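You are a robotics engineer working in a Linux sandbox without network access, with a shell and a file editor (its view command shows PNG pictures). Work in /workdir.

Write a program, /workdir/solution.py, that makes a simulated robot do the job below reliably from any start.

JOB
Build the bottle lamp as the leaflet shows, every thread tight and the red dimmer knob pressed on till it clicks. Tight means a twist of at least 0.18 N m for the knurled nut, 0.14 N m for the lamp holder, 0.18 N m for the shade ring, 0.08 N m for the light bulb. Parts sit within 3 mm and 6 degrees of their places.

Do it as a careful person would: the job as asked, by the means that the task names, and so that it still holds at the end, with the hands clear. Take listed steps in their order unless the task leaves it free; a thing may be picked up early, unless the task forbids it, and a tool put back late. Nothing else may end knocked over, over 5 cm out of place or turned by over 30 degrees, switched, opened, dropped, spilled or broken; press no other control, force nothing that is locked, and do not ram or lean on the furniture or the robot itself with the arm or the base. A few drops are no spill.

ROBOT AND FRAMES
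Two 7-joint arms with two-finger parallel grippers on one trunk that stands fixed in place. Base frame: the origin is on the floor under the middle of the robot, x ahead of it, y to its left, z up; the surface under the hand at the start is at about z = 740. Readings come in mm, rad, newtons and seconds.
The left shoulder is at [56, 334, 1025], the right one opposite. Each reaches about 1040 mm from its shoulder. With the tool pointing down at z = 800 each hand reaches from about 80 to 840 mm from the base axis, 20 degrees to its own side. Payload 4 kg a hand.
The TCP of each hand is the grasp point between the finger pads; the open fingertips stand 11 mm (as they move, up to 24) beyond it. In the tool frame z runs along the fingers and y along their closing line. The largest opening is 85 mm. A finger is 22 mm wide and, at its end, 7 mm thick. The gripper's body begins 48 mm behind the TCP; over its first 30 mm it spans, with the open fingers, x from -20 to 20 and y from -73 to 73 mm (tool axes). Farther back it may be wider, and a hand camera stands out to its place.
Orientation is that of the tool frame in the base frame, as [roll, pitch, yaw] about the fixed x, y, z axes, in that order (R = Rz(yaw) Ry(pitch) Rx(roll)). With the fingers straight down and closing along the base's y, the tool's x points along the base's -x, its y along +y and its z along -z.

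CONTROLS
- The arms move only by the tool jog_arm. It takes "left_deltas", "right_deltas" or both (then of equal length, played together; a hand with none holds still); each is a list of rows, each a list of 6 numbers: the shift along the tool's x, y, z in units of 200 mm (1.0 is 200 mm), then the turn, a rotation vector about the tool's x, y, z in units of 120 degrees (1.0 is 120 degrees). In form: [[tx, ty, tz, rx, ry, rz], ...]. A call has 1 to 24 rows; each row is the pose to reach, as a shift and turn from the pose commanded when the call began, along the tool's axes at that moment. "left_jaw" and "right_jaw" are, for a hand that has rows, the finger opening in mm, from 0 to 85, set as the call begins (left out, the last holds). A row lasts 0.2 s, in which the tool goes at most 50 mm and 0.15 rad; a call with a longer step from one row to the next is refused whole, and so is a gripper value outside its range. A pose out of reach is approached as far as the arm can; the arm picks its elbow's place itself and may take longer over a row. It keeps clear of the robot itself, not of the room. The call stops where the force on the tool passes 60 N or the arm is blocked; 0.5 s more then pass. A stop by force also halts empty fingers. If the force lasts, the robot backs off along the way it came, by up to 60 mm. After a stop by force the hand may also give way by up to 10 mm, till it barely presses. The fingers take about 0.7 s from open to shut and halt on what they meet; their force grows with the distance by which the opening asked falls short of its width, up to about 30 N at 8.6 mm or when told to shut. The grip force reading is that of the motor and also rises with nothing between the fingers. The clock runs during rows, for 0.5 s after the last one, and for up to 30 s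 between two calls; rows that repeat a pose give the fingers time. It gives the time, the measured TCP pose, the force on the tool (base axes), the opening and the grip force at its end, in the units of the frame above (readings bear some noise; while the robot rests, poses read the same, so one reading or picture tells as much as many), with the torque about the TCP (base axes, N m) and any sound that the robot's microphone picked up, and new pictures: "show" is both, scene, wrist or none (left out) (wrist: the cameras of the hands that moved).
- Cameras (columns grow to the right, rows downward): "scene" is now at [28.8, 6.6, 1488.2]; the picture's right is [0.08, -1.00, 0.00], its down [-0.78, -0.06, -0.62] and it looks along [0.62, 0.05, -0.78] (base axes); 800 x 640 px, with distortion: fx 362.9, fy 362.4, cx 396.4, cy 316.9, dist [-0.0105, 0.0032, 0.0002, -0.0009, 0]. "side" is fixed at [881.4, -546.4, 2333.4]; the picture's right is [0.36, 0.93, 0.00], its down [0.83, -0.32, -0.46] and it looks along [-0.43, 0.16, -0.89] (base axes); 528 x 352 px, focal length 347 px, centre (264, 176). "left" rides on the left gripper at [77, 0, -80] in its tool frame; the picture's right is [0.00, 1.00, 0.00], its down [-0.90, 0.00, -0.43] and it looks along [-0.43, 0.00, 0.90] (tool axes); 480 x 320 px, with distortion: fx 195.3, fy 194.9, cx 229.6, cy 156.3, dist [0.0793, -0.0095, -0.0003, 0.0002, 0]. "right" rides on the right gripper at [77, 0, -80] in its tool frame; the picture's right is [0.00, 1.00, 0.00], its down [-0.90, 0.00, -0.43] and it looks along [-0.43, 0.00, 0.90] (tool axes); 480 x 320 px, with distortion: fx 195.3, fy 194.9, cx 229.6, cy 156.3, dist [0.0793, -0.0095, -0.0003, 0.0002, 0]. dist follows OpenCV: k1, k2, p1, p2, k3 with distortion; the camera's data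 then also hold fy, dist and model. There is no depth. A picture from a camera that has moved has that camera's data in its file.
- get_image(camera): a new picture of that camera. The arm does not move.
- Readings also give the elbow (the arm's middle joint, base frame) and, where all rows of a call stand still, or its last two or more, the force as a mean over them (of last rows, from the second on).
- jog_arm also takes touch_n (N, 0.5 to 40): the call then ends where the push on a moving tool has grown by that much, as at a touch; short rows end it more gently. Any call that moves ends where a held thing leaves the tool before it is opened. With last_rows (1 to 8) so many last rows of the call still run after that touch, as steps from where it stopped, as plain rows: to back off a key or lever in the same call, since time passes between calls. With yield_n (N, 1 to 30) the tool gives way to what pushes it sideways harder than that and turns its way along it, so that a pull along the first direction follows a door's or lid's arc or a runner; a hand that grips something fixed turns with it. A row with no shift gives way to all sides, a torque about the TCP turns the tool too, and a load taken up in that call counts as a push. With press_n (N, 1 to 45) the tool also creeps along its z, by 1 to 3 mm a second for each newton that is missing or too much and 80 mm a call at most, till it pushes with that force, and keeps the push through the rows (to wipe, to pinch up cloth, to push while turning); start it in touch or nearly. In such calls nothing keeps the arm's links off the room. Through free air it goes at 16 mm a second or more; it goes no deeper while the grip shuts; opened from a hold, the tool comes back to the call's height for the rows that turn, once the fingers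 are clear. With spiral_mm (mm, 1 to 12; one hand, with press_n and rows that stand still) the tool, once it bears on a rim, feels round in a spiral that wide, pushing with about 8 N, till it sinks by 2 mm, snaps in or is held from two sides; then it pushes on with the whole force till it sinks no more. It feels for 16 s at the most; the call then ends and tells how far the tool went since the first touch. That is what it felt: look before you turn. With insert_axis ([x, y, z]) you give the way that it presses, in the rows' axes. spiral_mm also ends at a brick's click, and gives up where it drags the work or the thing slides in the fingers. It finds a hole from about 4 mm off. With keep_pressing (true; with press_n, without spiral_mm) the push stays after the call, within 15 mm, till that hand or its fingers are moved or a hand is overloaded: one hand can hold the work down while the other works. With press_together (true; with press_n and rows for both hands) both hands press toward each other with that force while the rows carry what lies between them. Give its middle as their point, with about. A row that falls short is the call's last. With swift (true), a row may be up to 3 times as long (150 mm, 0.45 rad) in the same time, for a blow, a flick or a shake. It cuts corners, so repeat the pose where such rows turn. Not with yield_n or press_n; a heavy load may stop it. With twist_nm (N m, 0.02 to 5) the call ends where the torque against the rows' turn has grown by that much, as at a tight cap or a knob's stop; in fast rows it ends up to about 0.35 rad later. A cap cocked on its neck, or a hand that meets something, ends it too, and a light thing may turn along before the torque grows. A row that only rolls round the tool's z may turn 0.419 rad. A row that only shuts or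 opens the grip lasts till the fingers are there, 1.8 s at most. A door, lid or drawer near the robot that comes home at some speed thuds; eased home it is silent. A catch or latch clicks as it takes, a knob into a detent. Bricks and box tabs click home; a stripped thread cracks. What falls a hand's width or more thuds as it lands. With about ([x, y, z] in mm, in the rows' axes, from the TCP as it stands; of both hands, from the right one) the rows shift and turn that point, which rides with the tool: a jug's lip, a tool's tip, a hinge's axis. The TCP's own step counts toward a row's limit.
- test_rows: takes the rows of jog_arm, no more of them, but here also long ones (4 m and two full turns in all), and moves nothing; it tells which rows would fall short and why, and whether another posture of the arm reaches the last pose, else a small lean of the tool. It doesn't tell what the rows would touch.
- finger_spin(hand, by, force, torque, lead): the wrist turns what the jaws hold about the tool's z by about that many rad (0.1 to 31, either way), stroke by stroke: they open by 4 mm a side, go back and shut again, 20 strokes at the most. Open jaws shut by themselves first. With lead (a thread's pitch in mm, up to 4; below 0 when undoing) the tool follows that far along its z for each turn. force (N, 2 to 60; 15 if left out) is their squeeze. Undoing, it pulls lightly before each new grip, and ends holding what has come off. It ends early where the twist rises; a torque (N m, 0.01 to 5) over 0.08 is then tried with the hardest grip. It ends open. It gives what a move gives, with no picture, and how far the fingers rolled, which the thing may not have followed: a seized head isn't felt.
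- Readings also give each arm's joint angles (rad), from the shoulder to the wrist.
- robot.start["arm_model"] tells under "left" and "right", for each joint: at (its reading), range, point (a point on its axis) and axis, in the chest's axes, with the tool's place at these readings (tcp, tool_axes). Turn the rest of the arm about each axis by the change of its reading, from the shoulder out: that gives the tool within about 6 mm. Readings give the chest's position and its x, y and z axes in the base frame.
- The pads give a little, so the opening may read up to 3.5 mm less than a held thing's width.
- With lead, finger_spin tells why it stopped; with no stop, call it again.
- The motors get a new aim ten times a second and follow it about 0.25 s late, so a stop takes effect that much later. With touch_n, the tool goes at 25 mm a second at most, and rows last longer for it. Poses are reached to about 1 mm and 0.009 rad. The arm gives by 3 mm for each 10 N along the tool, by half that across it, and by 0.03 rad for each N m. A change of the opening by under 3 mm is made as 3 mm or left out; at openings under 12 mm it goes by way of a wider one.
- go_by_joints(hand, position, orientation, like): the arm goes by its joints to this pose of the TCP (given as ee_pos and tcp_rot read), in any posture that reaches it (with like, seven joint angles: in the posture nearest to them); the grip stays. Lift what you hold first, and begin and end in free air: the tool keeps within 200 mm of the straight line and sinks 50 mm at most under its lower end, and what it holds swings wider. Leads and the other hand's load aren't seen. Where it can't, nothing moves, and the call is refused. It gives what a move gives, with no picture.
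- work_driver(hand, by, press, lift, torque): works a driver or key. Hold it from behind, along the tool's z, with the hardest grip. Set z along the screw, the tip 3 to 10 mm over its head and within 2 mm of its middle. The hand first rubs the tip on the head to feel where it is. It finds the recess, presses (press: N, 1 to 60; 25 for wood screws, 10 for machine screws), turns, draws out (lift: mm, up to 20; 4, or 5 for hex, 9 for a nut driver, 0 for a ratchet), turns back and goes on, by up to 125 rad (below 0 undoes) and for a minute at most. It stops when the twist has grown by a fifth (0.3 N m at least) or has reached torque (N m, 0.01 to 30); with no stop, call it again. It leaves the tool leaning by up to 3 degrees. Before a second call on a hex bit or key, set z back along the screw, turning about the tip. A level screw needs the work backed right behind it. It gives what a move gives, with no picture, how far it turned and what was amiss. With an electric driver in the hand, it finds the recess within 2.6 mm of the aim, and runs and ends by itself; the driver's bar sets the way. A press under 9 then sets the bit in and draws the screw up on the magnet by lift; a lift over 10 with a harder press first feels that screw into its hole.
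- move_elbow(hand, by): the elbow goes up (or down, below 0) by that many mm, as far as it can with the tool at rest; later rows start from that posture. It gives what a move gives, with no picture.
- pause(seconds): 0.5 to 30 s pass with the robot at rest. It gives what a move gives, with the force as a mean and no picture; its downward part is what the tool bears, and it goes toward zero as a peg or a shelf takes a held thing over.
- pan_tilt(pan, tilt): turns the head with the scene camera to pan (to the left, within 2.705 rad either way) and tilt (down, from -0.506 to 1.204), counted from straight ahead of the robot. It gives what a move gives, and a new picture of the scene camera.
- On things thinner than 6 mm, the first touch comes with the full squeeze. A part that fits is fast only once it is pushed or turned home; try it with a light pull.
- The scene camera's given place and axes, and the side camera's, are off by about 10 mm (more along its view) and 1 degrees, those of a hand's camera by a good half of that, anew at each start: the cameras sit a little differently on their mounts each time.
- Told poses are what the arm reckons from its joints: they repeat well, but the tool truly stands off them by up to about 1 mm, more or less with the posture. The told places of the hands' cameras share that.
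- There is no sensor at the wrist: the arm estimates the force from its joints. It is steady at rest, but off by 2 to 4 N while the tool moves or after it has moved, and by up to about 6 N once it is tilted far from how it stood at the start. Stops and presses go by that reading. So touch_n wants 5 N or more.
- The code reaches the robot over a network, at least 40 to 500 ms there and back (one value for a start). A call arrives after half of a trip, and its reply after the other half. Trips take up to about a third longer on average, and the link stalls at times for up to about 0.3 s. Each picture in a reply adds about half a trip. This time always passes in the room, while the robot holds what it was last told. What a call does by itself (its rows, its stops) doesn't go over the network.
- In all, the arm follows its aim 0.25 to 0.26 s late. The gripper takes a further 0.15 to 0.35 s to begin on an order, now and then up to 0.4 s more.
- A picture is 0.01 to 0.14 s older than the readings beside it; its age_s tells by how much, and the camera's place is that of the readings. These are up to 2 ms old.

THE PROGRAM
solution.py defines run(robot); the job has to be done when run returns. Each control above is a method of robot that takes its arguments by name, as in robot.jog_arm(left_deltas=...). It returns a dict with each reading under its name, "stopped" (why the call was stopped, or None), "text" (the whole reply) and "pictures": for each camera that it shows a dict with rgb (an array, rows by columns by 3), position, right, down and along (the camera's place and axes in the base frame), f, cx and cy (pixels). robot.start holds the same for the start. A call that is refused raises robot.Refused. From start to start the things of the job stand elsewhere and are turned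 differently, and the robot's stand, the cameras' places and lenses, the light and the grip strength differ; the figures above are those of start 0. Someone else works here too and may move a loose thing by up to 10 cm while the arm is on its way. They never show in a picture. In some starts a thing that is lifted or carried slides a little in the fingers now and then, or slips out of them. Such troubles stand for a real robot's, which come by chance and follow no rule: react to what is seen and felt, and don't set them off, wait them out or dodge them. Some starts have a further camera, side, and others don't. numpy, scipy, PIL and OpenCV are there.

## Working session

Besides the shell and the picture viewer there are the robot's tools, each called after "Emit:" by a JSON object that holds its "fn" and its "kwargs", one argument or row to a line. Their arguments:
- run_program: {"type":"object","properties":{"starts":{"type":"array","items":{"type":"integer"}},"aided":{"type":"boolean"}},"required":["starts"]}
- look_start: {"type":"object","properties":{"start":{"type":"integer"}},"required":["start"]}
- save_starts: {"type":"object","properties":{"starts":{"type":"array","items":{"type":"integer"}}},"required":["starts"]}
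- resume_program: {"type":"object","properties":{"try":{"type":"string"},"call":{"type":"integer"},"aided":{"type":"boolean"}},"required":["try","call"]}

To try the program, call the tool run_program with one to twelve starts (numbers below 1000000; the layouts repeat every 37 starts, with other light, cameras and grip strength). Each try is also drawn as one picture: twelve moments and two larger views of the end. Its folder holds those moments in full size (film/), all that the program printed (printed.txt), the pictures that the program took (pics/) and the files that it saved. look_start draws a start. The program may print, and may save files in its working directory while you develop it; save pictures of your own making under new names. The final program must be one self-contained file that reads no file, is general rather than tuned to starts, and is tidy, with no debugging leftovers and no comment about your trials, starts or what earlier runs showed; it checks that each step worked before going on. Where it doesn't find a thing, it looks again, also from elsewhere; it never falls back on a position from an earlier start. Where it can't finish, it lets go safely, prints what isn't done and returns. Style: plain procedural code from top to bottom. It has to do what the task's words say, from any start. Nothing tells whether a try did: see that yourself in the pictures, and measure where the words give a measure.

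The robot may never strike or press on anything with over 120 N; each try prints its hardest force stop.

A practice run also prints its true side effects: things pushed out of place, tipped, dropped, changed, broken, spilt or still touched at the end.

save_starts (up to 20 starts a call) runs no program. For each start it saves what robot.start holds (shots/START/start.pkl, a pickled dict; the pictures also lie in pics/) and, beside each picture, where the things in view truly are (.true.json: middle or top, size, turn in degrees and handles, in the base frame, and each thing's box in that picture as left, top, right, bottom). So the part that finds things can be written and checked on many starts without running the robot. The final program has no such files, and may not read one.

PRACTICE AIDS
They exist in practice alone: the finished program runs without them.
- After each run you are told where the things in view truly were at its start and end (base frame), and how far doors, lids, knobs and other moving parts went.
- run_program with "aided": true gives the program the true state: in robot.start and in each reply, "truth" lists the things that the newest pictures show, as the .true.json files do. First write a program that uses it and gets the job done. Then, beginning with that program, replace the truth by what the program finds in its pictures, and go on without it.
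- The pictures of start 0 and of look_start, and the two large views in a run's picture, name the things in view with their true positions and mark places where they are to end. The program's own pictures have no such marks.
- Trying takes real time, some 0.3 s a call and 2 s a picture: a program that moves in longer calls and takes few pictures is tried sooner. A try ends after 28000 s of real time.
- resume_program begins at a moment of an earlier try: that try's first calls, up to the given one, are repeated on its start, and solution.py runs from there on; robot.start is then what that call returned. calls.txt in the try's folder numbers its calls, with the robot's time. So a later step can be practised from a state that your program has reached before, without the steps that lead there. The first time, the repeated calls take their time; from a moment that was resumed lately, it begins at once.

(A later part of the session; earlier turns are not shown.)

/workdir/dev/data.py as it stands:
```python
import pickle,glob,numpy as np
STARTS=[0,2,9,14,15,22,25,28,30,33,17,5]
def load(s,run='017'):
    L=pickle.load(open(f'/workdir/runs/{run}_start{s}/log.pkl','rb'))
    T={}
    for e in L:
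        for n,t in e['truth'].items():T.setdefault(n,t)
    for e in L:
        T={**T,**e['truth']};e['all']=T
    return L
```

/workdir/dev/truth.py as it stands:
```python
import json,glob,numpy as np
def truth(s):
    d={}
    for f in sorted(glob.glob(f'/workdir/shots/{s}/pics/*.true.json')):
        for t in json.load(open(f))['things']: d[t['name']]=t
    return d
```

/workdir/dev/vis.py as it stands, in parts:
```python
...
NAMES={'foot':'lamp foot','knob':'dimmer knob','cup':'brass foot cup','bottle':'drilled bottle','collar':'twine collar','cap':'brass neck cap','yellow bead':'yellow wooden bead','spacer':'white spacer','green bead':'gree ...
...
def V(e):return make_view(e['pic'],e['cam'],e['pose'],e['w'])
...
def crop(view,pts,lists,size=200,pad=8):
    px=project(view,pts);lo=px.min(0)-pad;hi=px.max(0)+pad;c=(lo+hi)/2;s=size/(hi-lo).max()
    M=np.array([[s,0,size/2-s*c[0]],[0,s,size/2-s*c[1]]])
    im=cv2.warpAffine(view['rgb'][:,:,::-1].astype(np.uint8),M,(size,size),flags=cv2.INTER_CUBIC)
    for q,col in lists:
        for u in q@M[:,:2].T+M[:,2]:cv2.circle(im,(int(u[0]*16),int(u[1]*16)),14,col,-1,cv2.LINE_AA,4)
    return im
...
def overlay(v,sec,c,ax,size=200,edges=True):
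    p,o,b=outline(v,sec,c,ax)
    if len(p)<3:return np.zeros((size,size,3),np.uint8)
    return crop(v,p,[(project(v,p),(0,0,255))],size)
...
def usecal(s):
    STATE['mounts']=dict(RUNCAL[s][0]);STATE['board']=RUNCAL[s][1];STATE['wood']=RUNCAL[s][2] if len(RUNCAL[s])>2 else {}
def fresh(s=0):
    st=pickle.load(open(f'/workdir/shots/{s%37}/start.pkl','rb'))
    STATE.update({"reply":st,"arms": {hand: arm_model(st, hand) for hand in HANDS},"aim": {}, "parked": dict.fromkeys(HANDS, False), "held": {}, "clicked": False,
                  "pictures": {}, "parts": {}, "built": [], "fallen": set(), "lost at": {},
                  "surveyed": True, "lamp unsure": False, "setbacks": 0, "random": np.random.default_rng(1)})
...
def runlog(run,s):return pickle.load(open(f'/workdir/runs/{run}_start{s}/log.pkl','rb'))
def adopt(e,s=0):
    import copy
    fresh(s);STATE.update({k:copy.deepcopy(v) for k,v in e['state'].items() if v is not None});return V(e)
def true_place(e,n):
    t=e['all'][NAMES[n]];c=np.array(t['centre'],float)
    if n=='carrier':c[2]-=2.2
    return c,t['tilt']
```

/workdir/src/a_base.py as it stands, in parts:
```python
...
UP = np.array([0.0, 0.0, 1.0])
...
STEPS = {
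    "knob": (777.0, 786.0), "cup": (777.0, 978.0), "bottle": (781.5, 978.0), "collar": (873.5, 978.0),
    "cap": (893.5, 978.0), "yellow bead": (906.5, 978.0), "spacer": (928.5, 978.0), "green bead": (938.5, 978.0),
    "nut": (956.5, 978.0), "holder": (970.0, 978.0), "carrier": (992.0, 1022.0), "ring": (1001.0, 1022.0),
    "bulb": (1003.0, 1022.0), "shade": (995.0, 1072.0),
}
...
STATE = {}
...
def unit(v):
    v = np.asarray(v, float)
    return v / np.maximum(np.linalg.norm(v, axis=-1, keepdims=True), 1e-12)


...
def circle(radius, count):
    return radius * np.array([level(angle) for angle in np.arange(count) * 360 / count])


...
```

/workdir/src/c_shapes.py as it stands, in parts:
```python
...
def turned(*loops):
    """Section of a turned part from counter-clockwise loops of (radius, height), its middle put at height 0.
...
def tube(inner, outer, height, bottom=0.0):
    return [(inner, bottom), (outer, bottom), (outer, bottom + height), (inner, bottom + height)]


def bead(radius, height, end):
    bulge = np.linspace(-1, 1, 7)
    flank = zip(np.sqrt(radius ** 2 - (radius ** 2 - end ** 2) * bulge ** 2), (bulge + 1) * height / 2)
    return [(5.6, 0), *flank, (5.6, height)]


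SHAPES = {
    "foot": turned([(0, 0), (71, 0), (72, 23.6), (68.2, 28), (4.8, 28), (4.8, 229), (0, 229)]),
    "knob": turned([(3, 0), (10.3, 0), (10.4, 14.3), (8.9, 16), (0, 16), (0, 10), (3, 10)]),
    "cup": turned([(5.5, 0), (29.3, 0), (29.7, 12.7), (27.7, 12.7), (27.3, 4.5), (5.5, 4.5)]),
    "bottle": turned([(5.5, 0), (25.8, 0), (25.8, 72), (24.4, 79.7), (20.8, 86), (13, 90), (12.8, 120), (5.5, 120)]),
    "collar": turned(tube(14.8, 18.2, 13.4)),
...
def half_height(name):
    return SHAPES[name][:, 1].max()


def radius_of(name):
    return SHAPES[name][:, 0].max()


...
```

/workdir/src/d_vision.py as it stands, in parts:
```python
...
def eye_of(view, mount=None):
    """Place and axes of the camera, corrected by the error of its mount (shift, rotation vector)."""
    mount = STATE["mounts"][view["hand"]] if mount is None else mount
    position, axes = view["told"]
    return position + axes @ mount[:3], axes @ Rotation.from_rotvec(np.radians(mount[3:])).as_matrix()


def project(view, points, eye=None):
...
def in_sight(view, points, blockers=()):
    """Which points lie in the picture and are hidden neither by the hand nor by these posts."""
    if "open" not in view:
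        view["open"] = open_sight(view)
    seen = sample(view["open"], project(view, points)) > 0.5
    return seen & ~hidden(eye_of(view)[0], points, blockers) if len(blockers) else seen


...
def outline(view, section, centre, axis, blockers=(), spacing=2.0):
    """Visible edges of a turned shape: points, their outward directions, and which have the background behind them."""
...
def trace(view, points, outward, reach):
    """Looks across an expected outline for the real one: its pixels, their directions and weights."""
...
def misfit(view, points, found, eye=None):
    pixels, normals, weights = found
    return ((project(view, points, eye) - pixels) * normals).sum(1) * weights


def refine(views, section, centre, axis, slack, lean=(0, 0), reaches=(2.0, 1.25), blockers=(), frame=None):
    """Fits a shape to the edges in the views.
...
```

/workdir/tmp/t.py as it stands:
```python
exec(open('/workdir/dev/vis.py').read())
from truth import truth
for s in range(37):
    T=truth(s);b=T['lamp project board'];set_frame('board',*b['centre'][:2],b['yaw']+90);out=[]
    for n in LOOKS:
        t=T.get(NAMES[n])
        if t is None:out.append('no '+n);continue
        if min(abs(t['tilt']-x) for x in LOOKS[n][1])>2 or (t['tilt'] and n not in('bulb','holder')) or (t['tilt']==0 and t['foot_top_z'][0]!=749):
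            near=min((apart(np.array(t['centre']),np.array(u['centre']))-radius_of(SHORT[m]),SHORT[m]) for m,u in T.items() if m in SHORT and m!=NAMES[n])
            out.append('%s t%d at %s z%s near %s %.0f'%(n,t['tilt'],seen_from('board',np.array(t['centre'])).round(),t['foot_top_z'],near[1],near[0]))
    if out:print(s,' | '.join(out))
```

View /workdir/tmp/a.png

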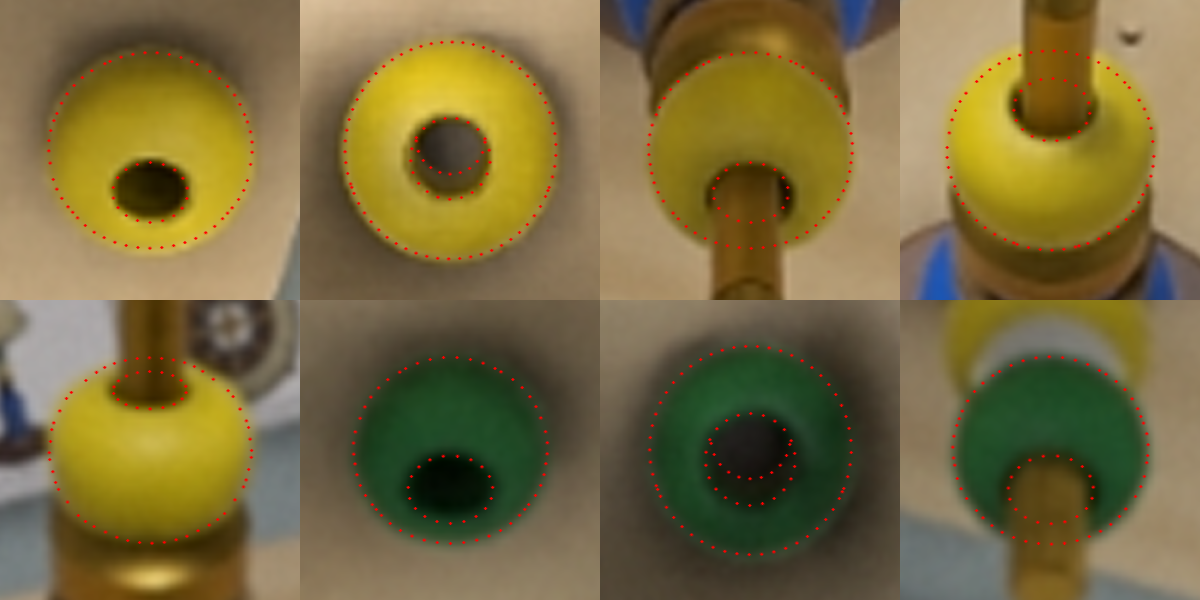

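```bash
cd /workdir && sed -i "s/for s in range(37):/for s in range(10,37):/; s/T=truth(s);b=T\['lamp project board'\];/T=truth(s);b=T.get('lamp project board') or {'centre':[0,0],'yaw':-90};/" tmp/t.py && python3 tmp/t.py; cat > tmp/t2.py <<'EOF'
exec(open('/workdir/dev/vis.py').read())
ims=[]
for s in (5,9):
  L=runlog('018',s)
  ks=[k for k,e in enumerate(L) if e['step']=='shade'];print(s,[(k,L[k]['ctx'][-2:]) for k in ks])
  for k in ([85,86,87,88] if s==5 else [ks[0],ks[1],ks[-4],ks[-1]]):
    e=L[k];v=adopt(e);c,t=true_place(e,'shade')
    ims.append(overlay(v,SHAPES['shade'],c,UP,380))
cv2.imwrite('tmp/a.png',np.vstack([np.hstack(ims[:4]),np.hstack(ims[4:])]))
EOF
python3 tmp/t2.py
```

```text
10 ring t23 at [598. -85.] z[737.0, 769.0] near foot 94
12 shade t6 at [ 144. -399.] z[740.0, 870.0] near knob 266
14 shade t6 at [ 161. -391.] z[738.0, 871.0] near ring 165 | bulb t93 at [   5. -143.] z[743.0, 798.0] near foot 59
15 bulb t99 at [ 175. -186.] z[734.0, 792.0] near ring 62
16 holder t82 at [-181.   44.] z[732.0, 790.0] near foot 134
17 bulb t58 at [167. -44.] z[727.0, 799.0] near knob 66
18 shade t6 at [ 146. -390.] z[737.0, 874.0] near ring 175
19 bulb t93 at [ -63. -171.] z[748.0, 793.0] near foot 101 | holder t82 at [-181. -130.] z[732.0, 790.0] near bulb 104 | ring t25 at [-174.   37.] z[737.0, 770.0] near foot 73
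20 holder t109 at [-159.  -72.] z[739.0, 796.0] near foot 109
22 shade t6 at [ 155. -386.] z[737.0, 873.0] near holder 163 | spacer t90 at [-181.  199.] z[737.0, 764.0] near ring 112
24 shade t6 at [ 152. -400.] z[739.0, 871.0] near ring 202 | bulb t59 at [ 161. -104.] z[724.0, 801.0] near knob 105
26 shade t6 at [ 123. -411.] z[737.0, 874.0] near carrier 191 | ring t19 at [ 180. -134.] z[739.0, 765.0] near holder 63
28 bulb t59 at [ 164. -173.] z[724.0, 801.0] near knob 103 | holder t122 at [-185. -173.] z[733.0, 796.0] near ring 102
29 shade t6 at [ 599. -435.] z[739.0, 872.0] near holder 207 | ring t23 at [ 296. -139.] z[739.0, 767.0] near bulb 88
30 holder t118 at [ 236. -148.] z[728.0, 799.0] near ring 77
33 shade t6 at [ 148. -396.] z[737.0, 872.0] near carrier 188 | ring t24 at [-175.    2.] z[736.0, 770.0] near bulb 120
34 ring t25 at [-175.  -47.] z[738.0, 769.0] near knob 99
5 [(85, ['inspect', 'look_at']), (86, ['pick']), (87, ['line_up']), (88, ['see_on_lamp', 'look_at'])]
9 [(105, ['inspect', 'look_at']), (106, ['pick']), (107, ['inspect', 'look_at']), (108, ['hunt', 'look_at']), (109, ['inspect', 'look_at']), (110, ['pick']), (111, ['inspect', 'look_at']), (112, ['pick']), (113, ['inspect', 'look_at']), (114, ['pick']), (115, ['inspect', 'look_at']), (116, ['pick']), (117, ['inspect', 'look_at']), (118, ['pick']), (119, ['line_up']), (120, ['see_on_lamp', 'look_at']), (121, ['see_on_lamp', 'look_at']), (122, ['inspect', 'look_at']), (123, ['pick']), (124, ['see_on_lamp', 'look_at'])]
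```

View /workdir/tmp/a.png

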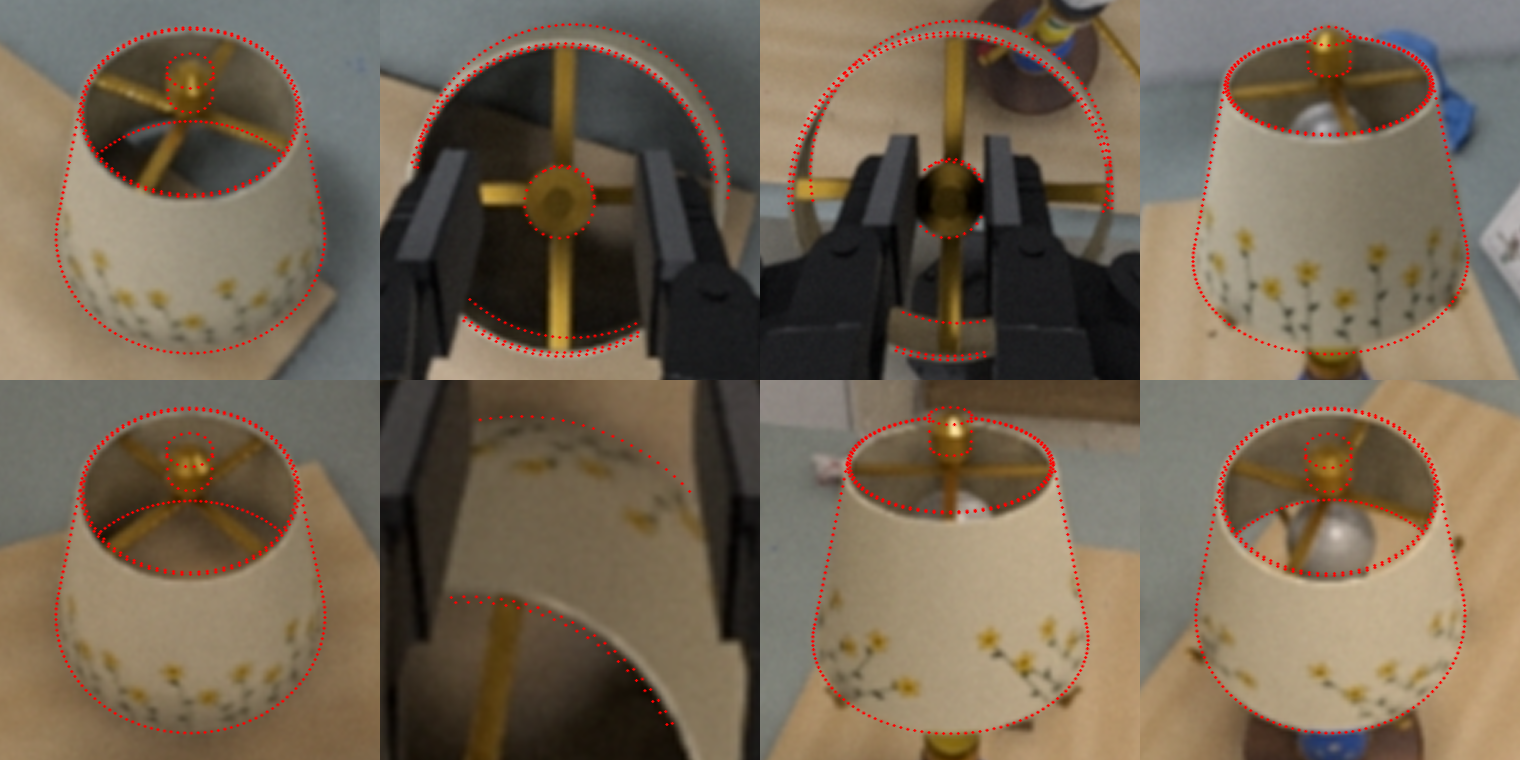

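```bash
cd /workdir && cat > tmp/tune.py <<'EOF'
exec(open('/workdir/dev/vis.py').read())
from scipy.optimize import least_squares
def views_of(n,far):
    out=[]
    for run,ss in(('018',(0,5,9)),('017',STARTS)):
      for s in ss:
        L=runlog(run,s) if run=='018' else load(s)
        for e in L:
            if run=='018':
                if 'mounts' not in e['state'] or not e['state'].get('wood') or n in [h['name'] for h in e['state']['held'].values()]:continue
                v=adopt(e,s)
            else:fresh(s);usecal(s);v=V(e)
            t=e['all'].get(NAMES[n])
            if t is None or t['tilt']!=0 or t['foot_top_z'][0] not in(749,STEPS.get(n,(0,))[0]):continue
            if run=='018' and t.get('time',0)!=e['time'] and abs(t.get('time',0)-e['time'])>1:continue
            c=np.array(t['centre'],float);c[2]=t['foot_top_z'][0]
            eye=eye_of(v)
            if np.linalg.norm(eye[0]-c)>far or not in_sight(v,(c+UP*half_height(n))[None]+circle(radius_of(n)*.7,6)).mean()>0.6:continue
            v['told']=eye;v['hand']='fixed';out.append((v,c))
    STATE['mounts']['fixed']=np.zeros(6)
    return out
def tune(n,make,p0,far=330,most=40):
    vs=views_of(n,far);vs=vs[::max(1,len(vs)//most)];p=np.array(p0,float);print(n,len(vs))
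    for it in range(3):
        J=[];R=[]
        sec=make(p);h=sec[:,1].max()
        for v,c in vs:
            c2=refine([v],sec,c+h*UP,UP,(0.7,0.7,0))[0]-h*UP
            pts,out,_=outline(v,sec,c2+h*UP,UP)
            if len(pts)<20:continue
            f=trace(v,pts,out,2.0 if it==0 else 1.5);r=misfit(v,pts,f)
            loc=pts-c2;rad=np.hypot(loc[:,0],loc[:,1]);q=np.c_[rad,loc[:,2]-h]
            off=q[:,None]-sec[:,:2];sh=np.clip((off*sec[:,2:4]).sum(-1)/(sec[:,2:4]**2).sum(1),0,1);d=np.linalg.norm(off-sh[...,None]*sec[:,2:4],axis=-1);k=d.argmin(1);sh=sh[np.arange(len(k)),k]
            cols=[]
            for i in range(len(p)):
                s2=make(p+0.1*np.eye(len(p))[i]);q2=s2[k,:2]+sh[:,None]*s2[k,2:4];h2=s2[:,1].max()
                p2=c2+unit(loc*[1,1,0])*q2[:,:1]+UP*(q2[:,1:]+h2)
                cols.append((misfit(v,p2,f)-r)/0.1)
            N=np.array([(misfit(v,pts+0.1*d,f)-r)/0.1 for d in np.eye(3)[:2]]).T
            w=1/np.sqrt(1+(r/0.5)**2);A=np.array(cols).T*w[:,None];N=N*w[:,None]
            P=np.eye(len(r))-N@np.linalg.solve(N.T@N+8*np.eye(2),N.T)
            J.append(P@A);R.append(P@(r*w))
        J=np.vstack(J);R=np.concatenate(R);p=p-np.linalg.solve(J.T@J+3*np.eye(len(p)),J.T@R);print('  ',p.round(2),R.std().round(3),flush=True)
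T={
'shade':(lambda p:turned([(p[0]-1,0),(p[0],0),(p[1],p[2]),(p[1]-1,p[2])],[(0,p[4]),(p[3],p[4]),(p[3],p[5]),(p[6],116),(0,116)]),[70.3,44.4,95,8.9,101,111,4],450),
'yellow bead':(lambda p:turned([(p[2],0),*bead(p[0],22,p[1])[1:-1],(p[2],22)]),[16,10,5.6],260),
'green bead':(lambda p:turned([(p[2],0),*bead(p[0],18,p[1])[1:-1],(p[2],18)]),[13.4,8.6,5.6],260),
'spacer':(lambda p:turned(tube(*p)),[5.5,10.9,10],260),
'nut':(lambda p:turned(tube(*p)),[5.1,13.2,11],260),
'ring':(lambda p:turned(tube(*p)),[14.4,19.8,11.8],260),
'collar':(lambda p:turned(tube(*p)),[14.8,18.2,13.4],260),
'carrier':(lambda p:turned(tube(*p)),[14.5,20.4,8.8],260),
'knob':(lambda p:turned([(3,0),(p[0],0),(p[0],p[1]),(p[2],p[3]),(0,p[3]),(0,10),(3,10)]),[10.35,14.3,8.9,16],260),
'cap':(lambda p:turned([(14,0),(p[0],0),(p[0],p[1]),(p[2],p[3]),(p[4],p[3]),(p[4],8),(14,8)]),[16.8,9.5,10,13,5.4],260),
'cup':(lambda p:turned([(p[0],0),(p[1],0),(p[2],p[3]),(p[4],p[3]),(p[5],p[6]),(p[0],p[6])]),[5.5,29.3,29.7,12.7,27.7,27.3,4.5],280),
'bottle':(lambda p:turned([(p[0],0),(p[1],0),(p[1],p[2]),(p[3],79.7),(p[4],86),(13,p[5]),(p[6],p[7]),(p[0],p[7])]),[5.5,25.8,72,24.4,20.8,90,12.8,120],350),
}
for n in sys.argv[1:]:tune(n,*T[n])
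EOF
export OMP_NUM_THREADS=1 OPENBLAS_NUM_THREADS=1; python3 tmp/tune.py shade "yellow bead" "green bead" spacer nut ring > tmp/o1 2>&1 & python3 tmp/tune.py collar carrier knob cap cup bottle > tmp/o2 2>&1; wait; cat tmp/o1 tmp/o2
```

```text
Traceback (most recent call last):
  File "/workdir/tmp/tune.py", line 58, in <module>
    for n in sys.argv[1:]:tune(n,*T[n])
                          ~~~~^^^^^^^^^
  File "/workdir/tmp/tune.py", line 23, in tune
    vs=views_of(n,far);vs=vs[::max(1,len(vs)//most)];p=np.array(p0,float);print(n,len(vs))
  File "/workdir/tmp/tune.py", line 15, in views_of
    if run=='018' and t.get('time',0)!=e['time'] and abs(t.get('time',0)-e['time'])>1:continue
                                                         ~~~~~~~~~~~~~~~^~~~~~~~~~
TypeError: unsupported operand type(s) for -: 'NoneType' and 'float'
Traceback (most recent call last):
  File "/workdir/tmp/tune.py", line 58, in <module>
    for n in sys.argv[1:]:tune(n,*T[n])
                          ~~~~^^^^^^^^^
  File "/workdir/tmp/tune.py", line 23, in tune
    vs=views_of(n,far);vs=vs[::max(1,len(vs)//most)];p=np.array(p0,float);print(n,len(vs))
  File "/workdir/tmp/tune.py", line 15, in views_of
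    if run=='018' and t.get('time',0)!=e['time'] and abs(t.get('time',0)-e['time'])>1:continue
                                                         ~~~~~~~~~~~~~~~^~~~~~~~~~
TypeError: unsupported operand type(s) for -: 'NoneType' and 'float'
```

```bash
cd /workdir && python3 - <<'EOF'
import re
s=open('tmp/tune.py').read()
s=s.replace("        for e in L:\n","        for k,e in enumerate(L):\n").replace("if run=='018' and t.get('time',0)!=e['time'] and abs(t.get('time',0)-e['time'])>1:continue","if run=='018' and t is L[k-1]['all'].get(NAMES[n]):continue")
open('tmp/tune.py','w').write(s)
EOF
export OMP_NUM_THREADS=1 OPENBLAS_NUM_THREADS=1; python3 tmp/tune.py shade "yellow bead" "green bead" spacer nut ring > tmp/o1 2>&1 & python3 tmp/tune.py collar carrier knob cap cup bottle > tmp/o2 2>&1; wait; cat tmp/o1 tmp/o2
```

```text
Traceback (most recent call last):
  File "/workdir/tmp/tune.py", line 58, in <module>
    for n in sys.argv[1:]:tune(n,*T[n])
                          ~~~~^^^^^^^^^
  File "/workdir/tmp/tune.py", line 23, in tune
    vs=views_of(n,far);vs=vs[::max(1,len(vs)//most)];p=np.array(p0,float);print(n,len(vs))
  File "/workdir/tmp/tune.py", line 12, in views_of
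    else:fresh(s);usecal(s);v=V(e)
                              ~^^^
  File "<string>", line 10, in V
  File "/workdir/src/d_vision.py", line 14, in make_view
    "told": (tool[0] + tool[1] @ CAMERA_PLACE, tool[1] @ CAMERA_AXES)}
             ~~~~^^^
TypeError: 'NoneType' object is not subscriptable
Traceback (most recent call last):
  File "/workdir/tmp/tune.py", line 58, in <module>
    for n in sys.argv[1:]:tune(n,*T[n])
                          ~~~~^^^^^^^^^
  File "/workdir/tmp/tune.py", line 23, in tune
    vs=views_of(n,far);vs=vs[::max(1,len(vs)//most)];p=np.array(p0,float);print(n,len(vs))
  File "/workdir/tmp/tune.py", line 12, in views_of
    else:fresh(s);usecal(s);v=V(e)
                              ~^^^
  File "<string>", line 10, in V
  File "/workdir/src/d_vision.py", line 14, in make_view
    "told": (tool[0] + tool[1] @ CAMERA_PLACE, tool[1] @ CAMERA_AXES)}
             ~~~~^^^
TypeError: 'NoneType' object is not subscriptable
```

```bash
cd /workdir && sed -i "s/            else:fresh(s);usecal(s);v=V(e)/            elif e['pose'] is None:continue\n            else:fresh(s);usecal(s);v=V(e)/" tmp/tune.py
export OMP_NUM_THREADS=1 OPENBLAS_NUM_THREADS=1; python3 tmp/tune.py shade "yellow bead" "green bead" spacer nut ring > tmp/o1 2>&1 & python3 tmp/tune.py collar carrier knob cap cup bottle > tmp/o2 2>&1; wait; cat tmp/o1 tmp/o2
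```

```text
shade 37
   [ 70.    44.51  94.16   8.95 100.84 110.9    4.06] 0.26
   [ 69.85  44.62  93.37   8.96 100.54 110.73   4.17] 0.25
   [ 69.8   44.69  92.81   8.97 100.32 110.53   4.16] 0.243
yellow bead 65
   [16.04 10.46  5.61] 0.285
   [16.06 10.8   5.6 ] 0.28
   [16.06 11.14  5.6 ] 0.277
green bead 60
   [13.41  8.94  5.67] 0.283
   [13.42  9.12  5.71] 0.274
   [13.42  9.22  5.74] 0.272
spacer 58
   [ 5.45 10.91  9.77] 0.251
   [ 5.44 10.92  9.6 ] 0.238
   [ 5.44 10.93  9.49] 0.237
nut 57
   [ 5.15 13.15 11.06] 0.268
   [ 5.16 13.13 11.08] 0.258
   [ 5.17 13.12 11.09] 0.258
ring 38
   [14.51 19.91 11.43] 0.292
   [14.57 19.97 11.2 ] 0.277
   [14.6  20.01 11.07] 0.274
collar 39
   [14.83 18.19 12.73] 0.271
   [14.84 18.18 12.55] 0.252
   [14.84 18.16 12.5 ] 0.251
carrier 39
   [14.6  20.56  8.78] 0.321
   [14.65 20.66  8.73] 0.3
   [14.68 20.75  8.65] 0.297
knob 44
   [10.29 14.08  8.85 15.78] 0.214
   [10.28 13.96  8.93 15.59] 0.217
   [10.28 13.9   9.   15.48] 0.216
cap 54
   [16.86  9.59 10.   12.8   5.42] 0.231
   [16.87  9.6  10.   12.76  5.43] 0.223
   [16.88  9.6  10.   12.74  5.44] 0.223
cup 73
   [ 5.55 29.26 29.71 12.53 27.83 27.29  4.5 ] 0.27
   [ 5.57 29.27 29.74 12.44 27.87 27.28  4.46] 0.255
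   [ 5.57 29.29 29.75 12.37 27.89 27.27  4.42] 0.257
bottle 61
   [  5.49  25.9   72.03  24.59  21.08  90.23  12.73 120.01] 0.274
   [  5.49  25.95  71.97  24.68  21.16  90.39  12.68 120.03] 0.257
   [  5.48  25.99  71.93  24.71  21.18  90.61  12.64 120.04] 0.256
```

```bash
cd /workdir && sed -i "s/for it in range(3):/for it in range(5):/; s/p=p-np.linalg.solve/p=p-1.8*np.linalg.solve/; s/\[70.3,44.4,95,8.9,101,111,4\]/[69.8,44.8,92,8.9,100,110,4]/; s/\[16,10,5.6\]/[16.05,11.5,5.6]/" tmp/tune.py
export OMP_NUM_THREADS=1 OPENBLAS_NUM_THREADS=1; python3 tmp/tune.py shade > tmp/o1 2>&1 & python3 tmp/tune.py "yellow bead" "green bead"  > tmp/o2 2>&1; wait; cat tmp/o1 tmp/o2
cat > tmp/t2.py <<'EOF'
exec(open('/workdir/dev/vis.py').read())
ims=[]
for s,k in((5,88),(9,120),(5,85),(9,124)):
    e=runlog('018',s)[k];v=adopt(e);c,t=true_place(e,'shade')
    pts=c+np.vstack([circle(25,8)+60*UP,circle(25,8)+25*UP])
    marks=[(project(v,c+np.array([[0,0,z-58] for z in(116,110,104,98,92)])),(0,0,255))]
    ims.append(crop(v,pts,marks,380))
cv2.imwrite('tmp/a.png',np.hstack(ims))
EOF
python3 tmp/t2.py
```

```text
shade 37
   [ 69.78  44.76  92.05   8.99  99.83 110.2    3.64] 0.252
   [ 69.81  44.74  92.07   8.98  99.79 110.22   3.76] 0.247
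   [ 69.81  44.74  92.07   8.98  99.8  110.27   3.73] 0.246
   [ 69.81  44.74  92.06   8.98  99.8  110.24   3.78] 0.246
   [ 69.81  44.74  92.07   8.98  99.82 110.29   3.74] 0.246
yellow bead 65
   [16.06 11.5   5.58] 0.272
   [16.07 11.5   5.58] 0.268
   [16.06 11.51  5.58] 0.268
   [16.07 11.5   5.58] 0.268
   [16.07 11.49  5.58] 0.267
green bead 60
   [13.42  9.21  5.72] 0.283
   [13.42  9.33  5.77] 0.272
   [13.42  9.4   5.79] 0.271
   [13.42  9.42  5.79] 0.271
   [13.42  9.43  5.8 ] 0.271
```

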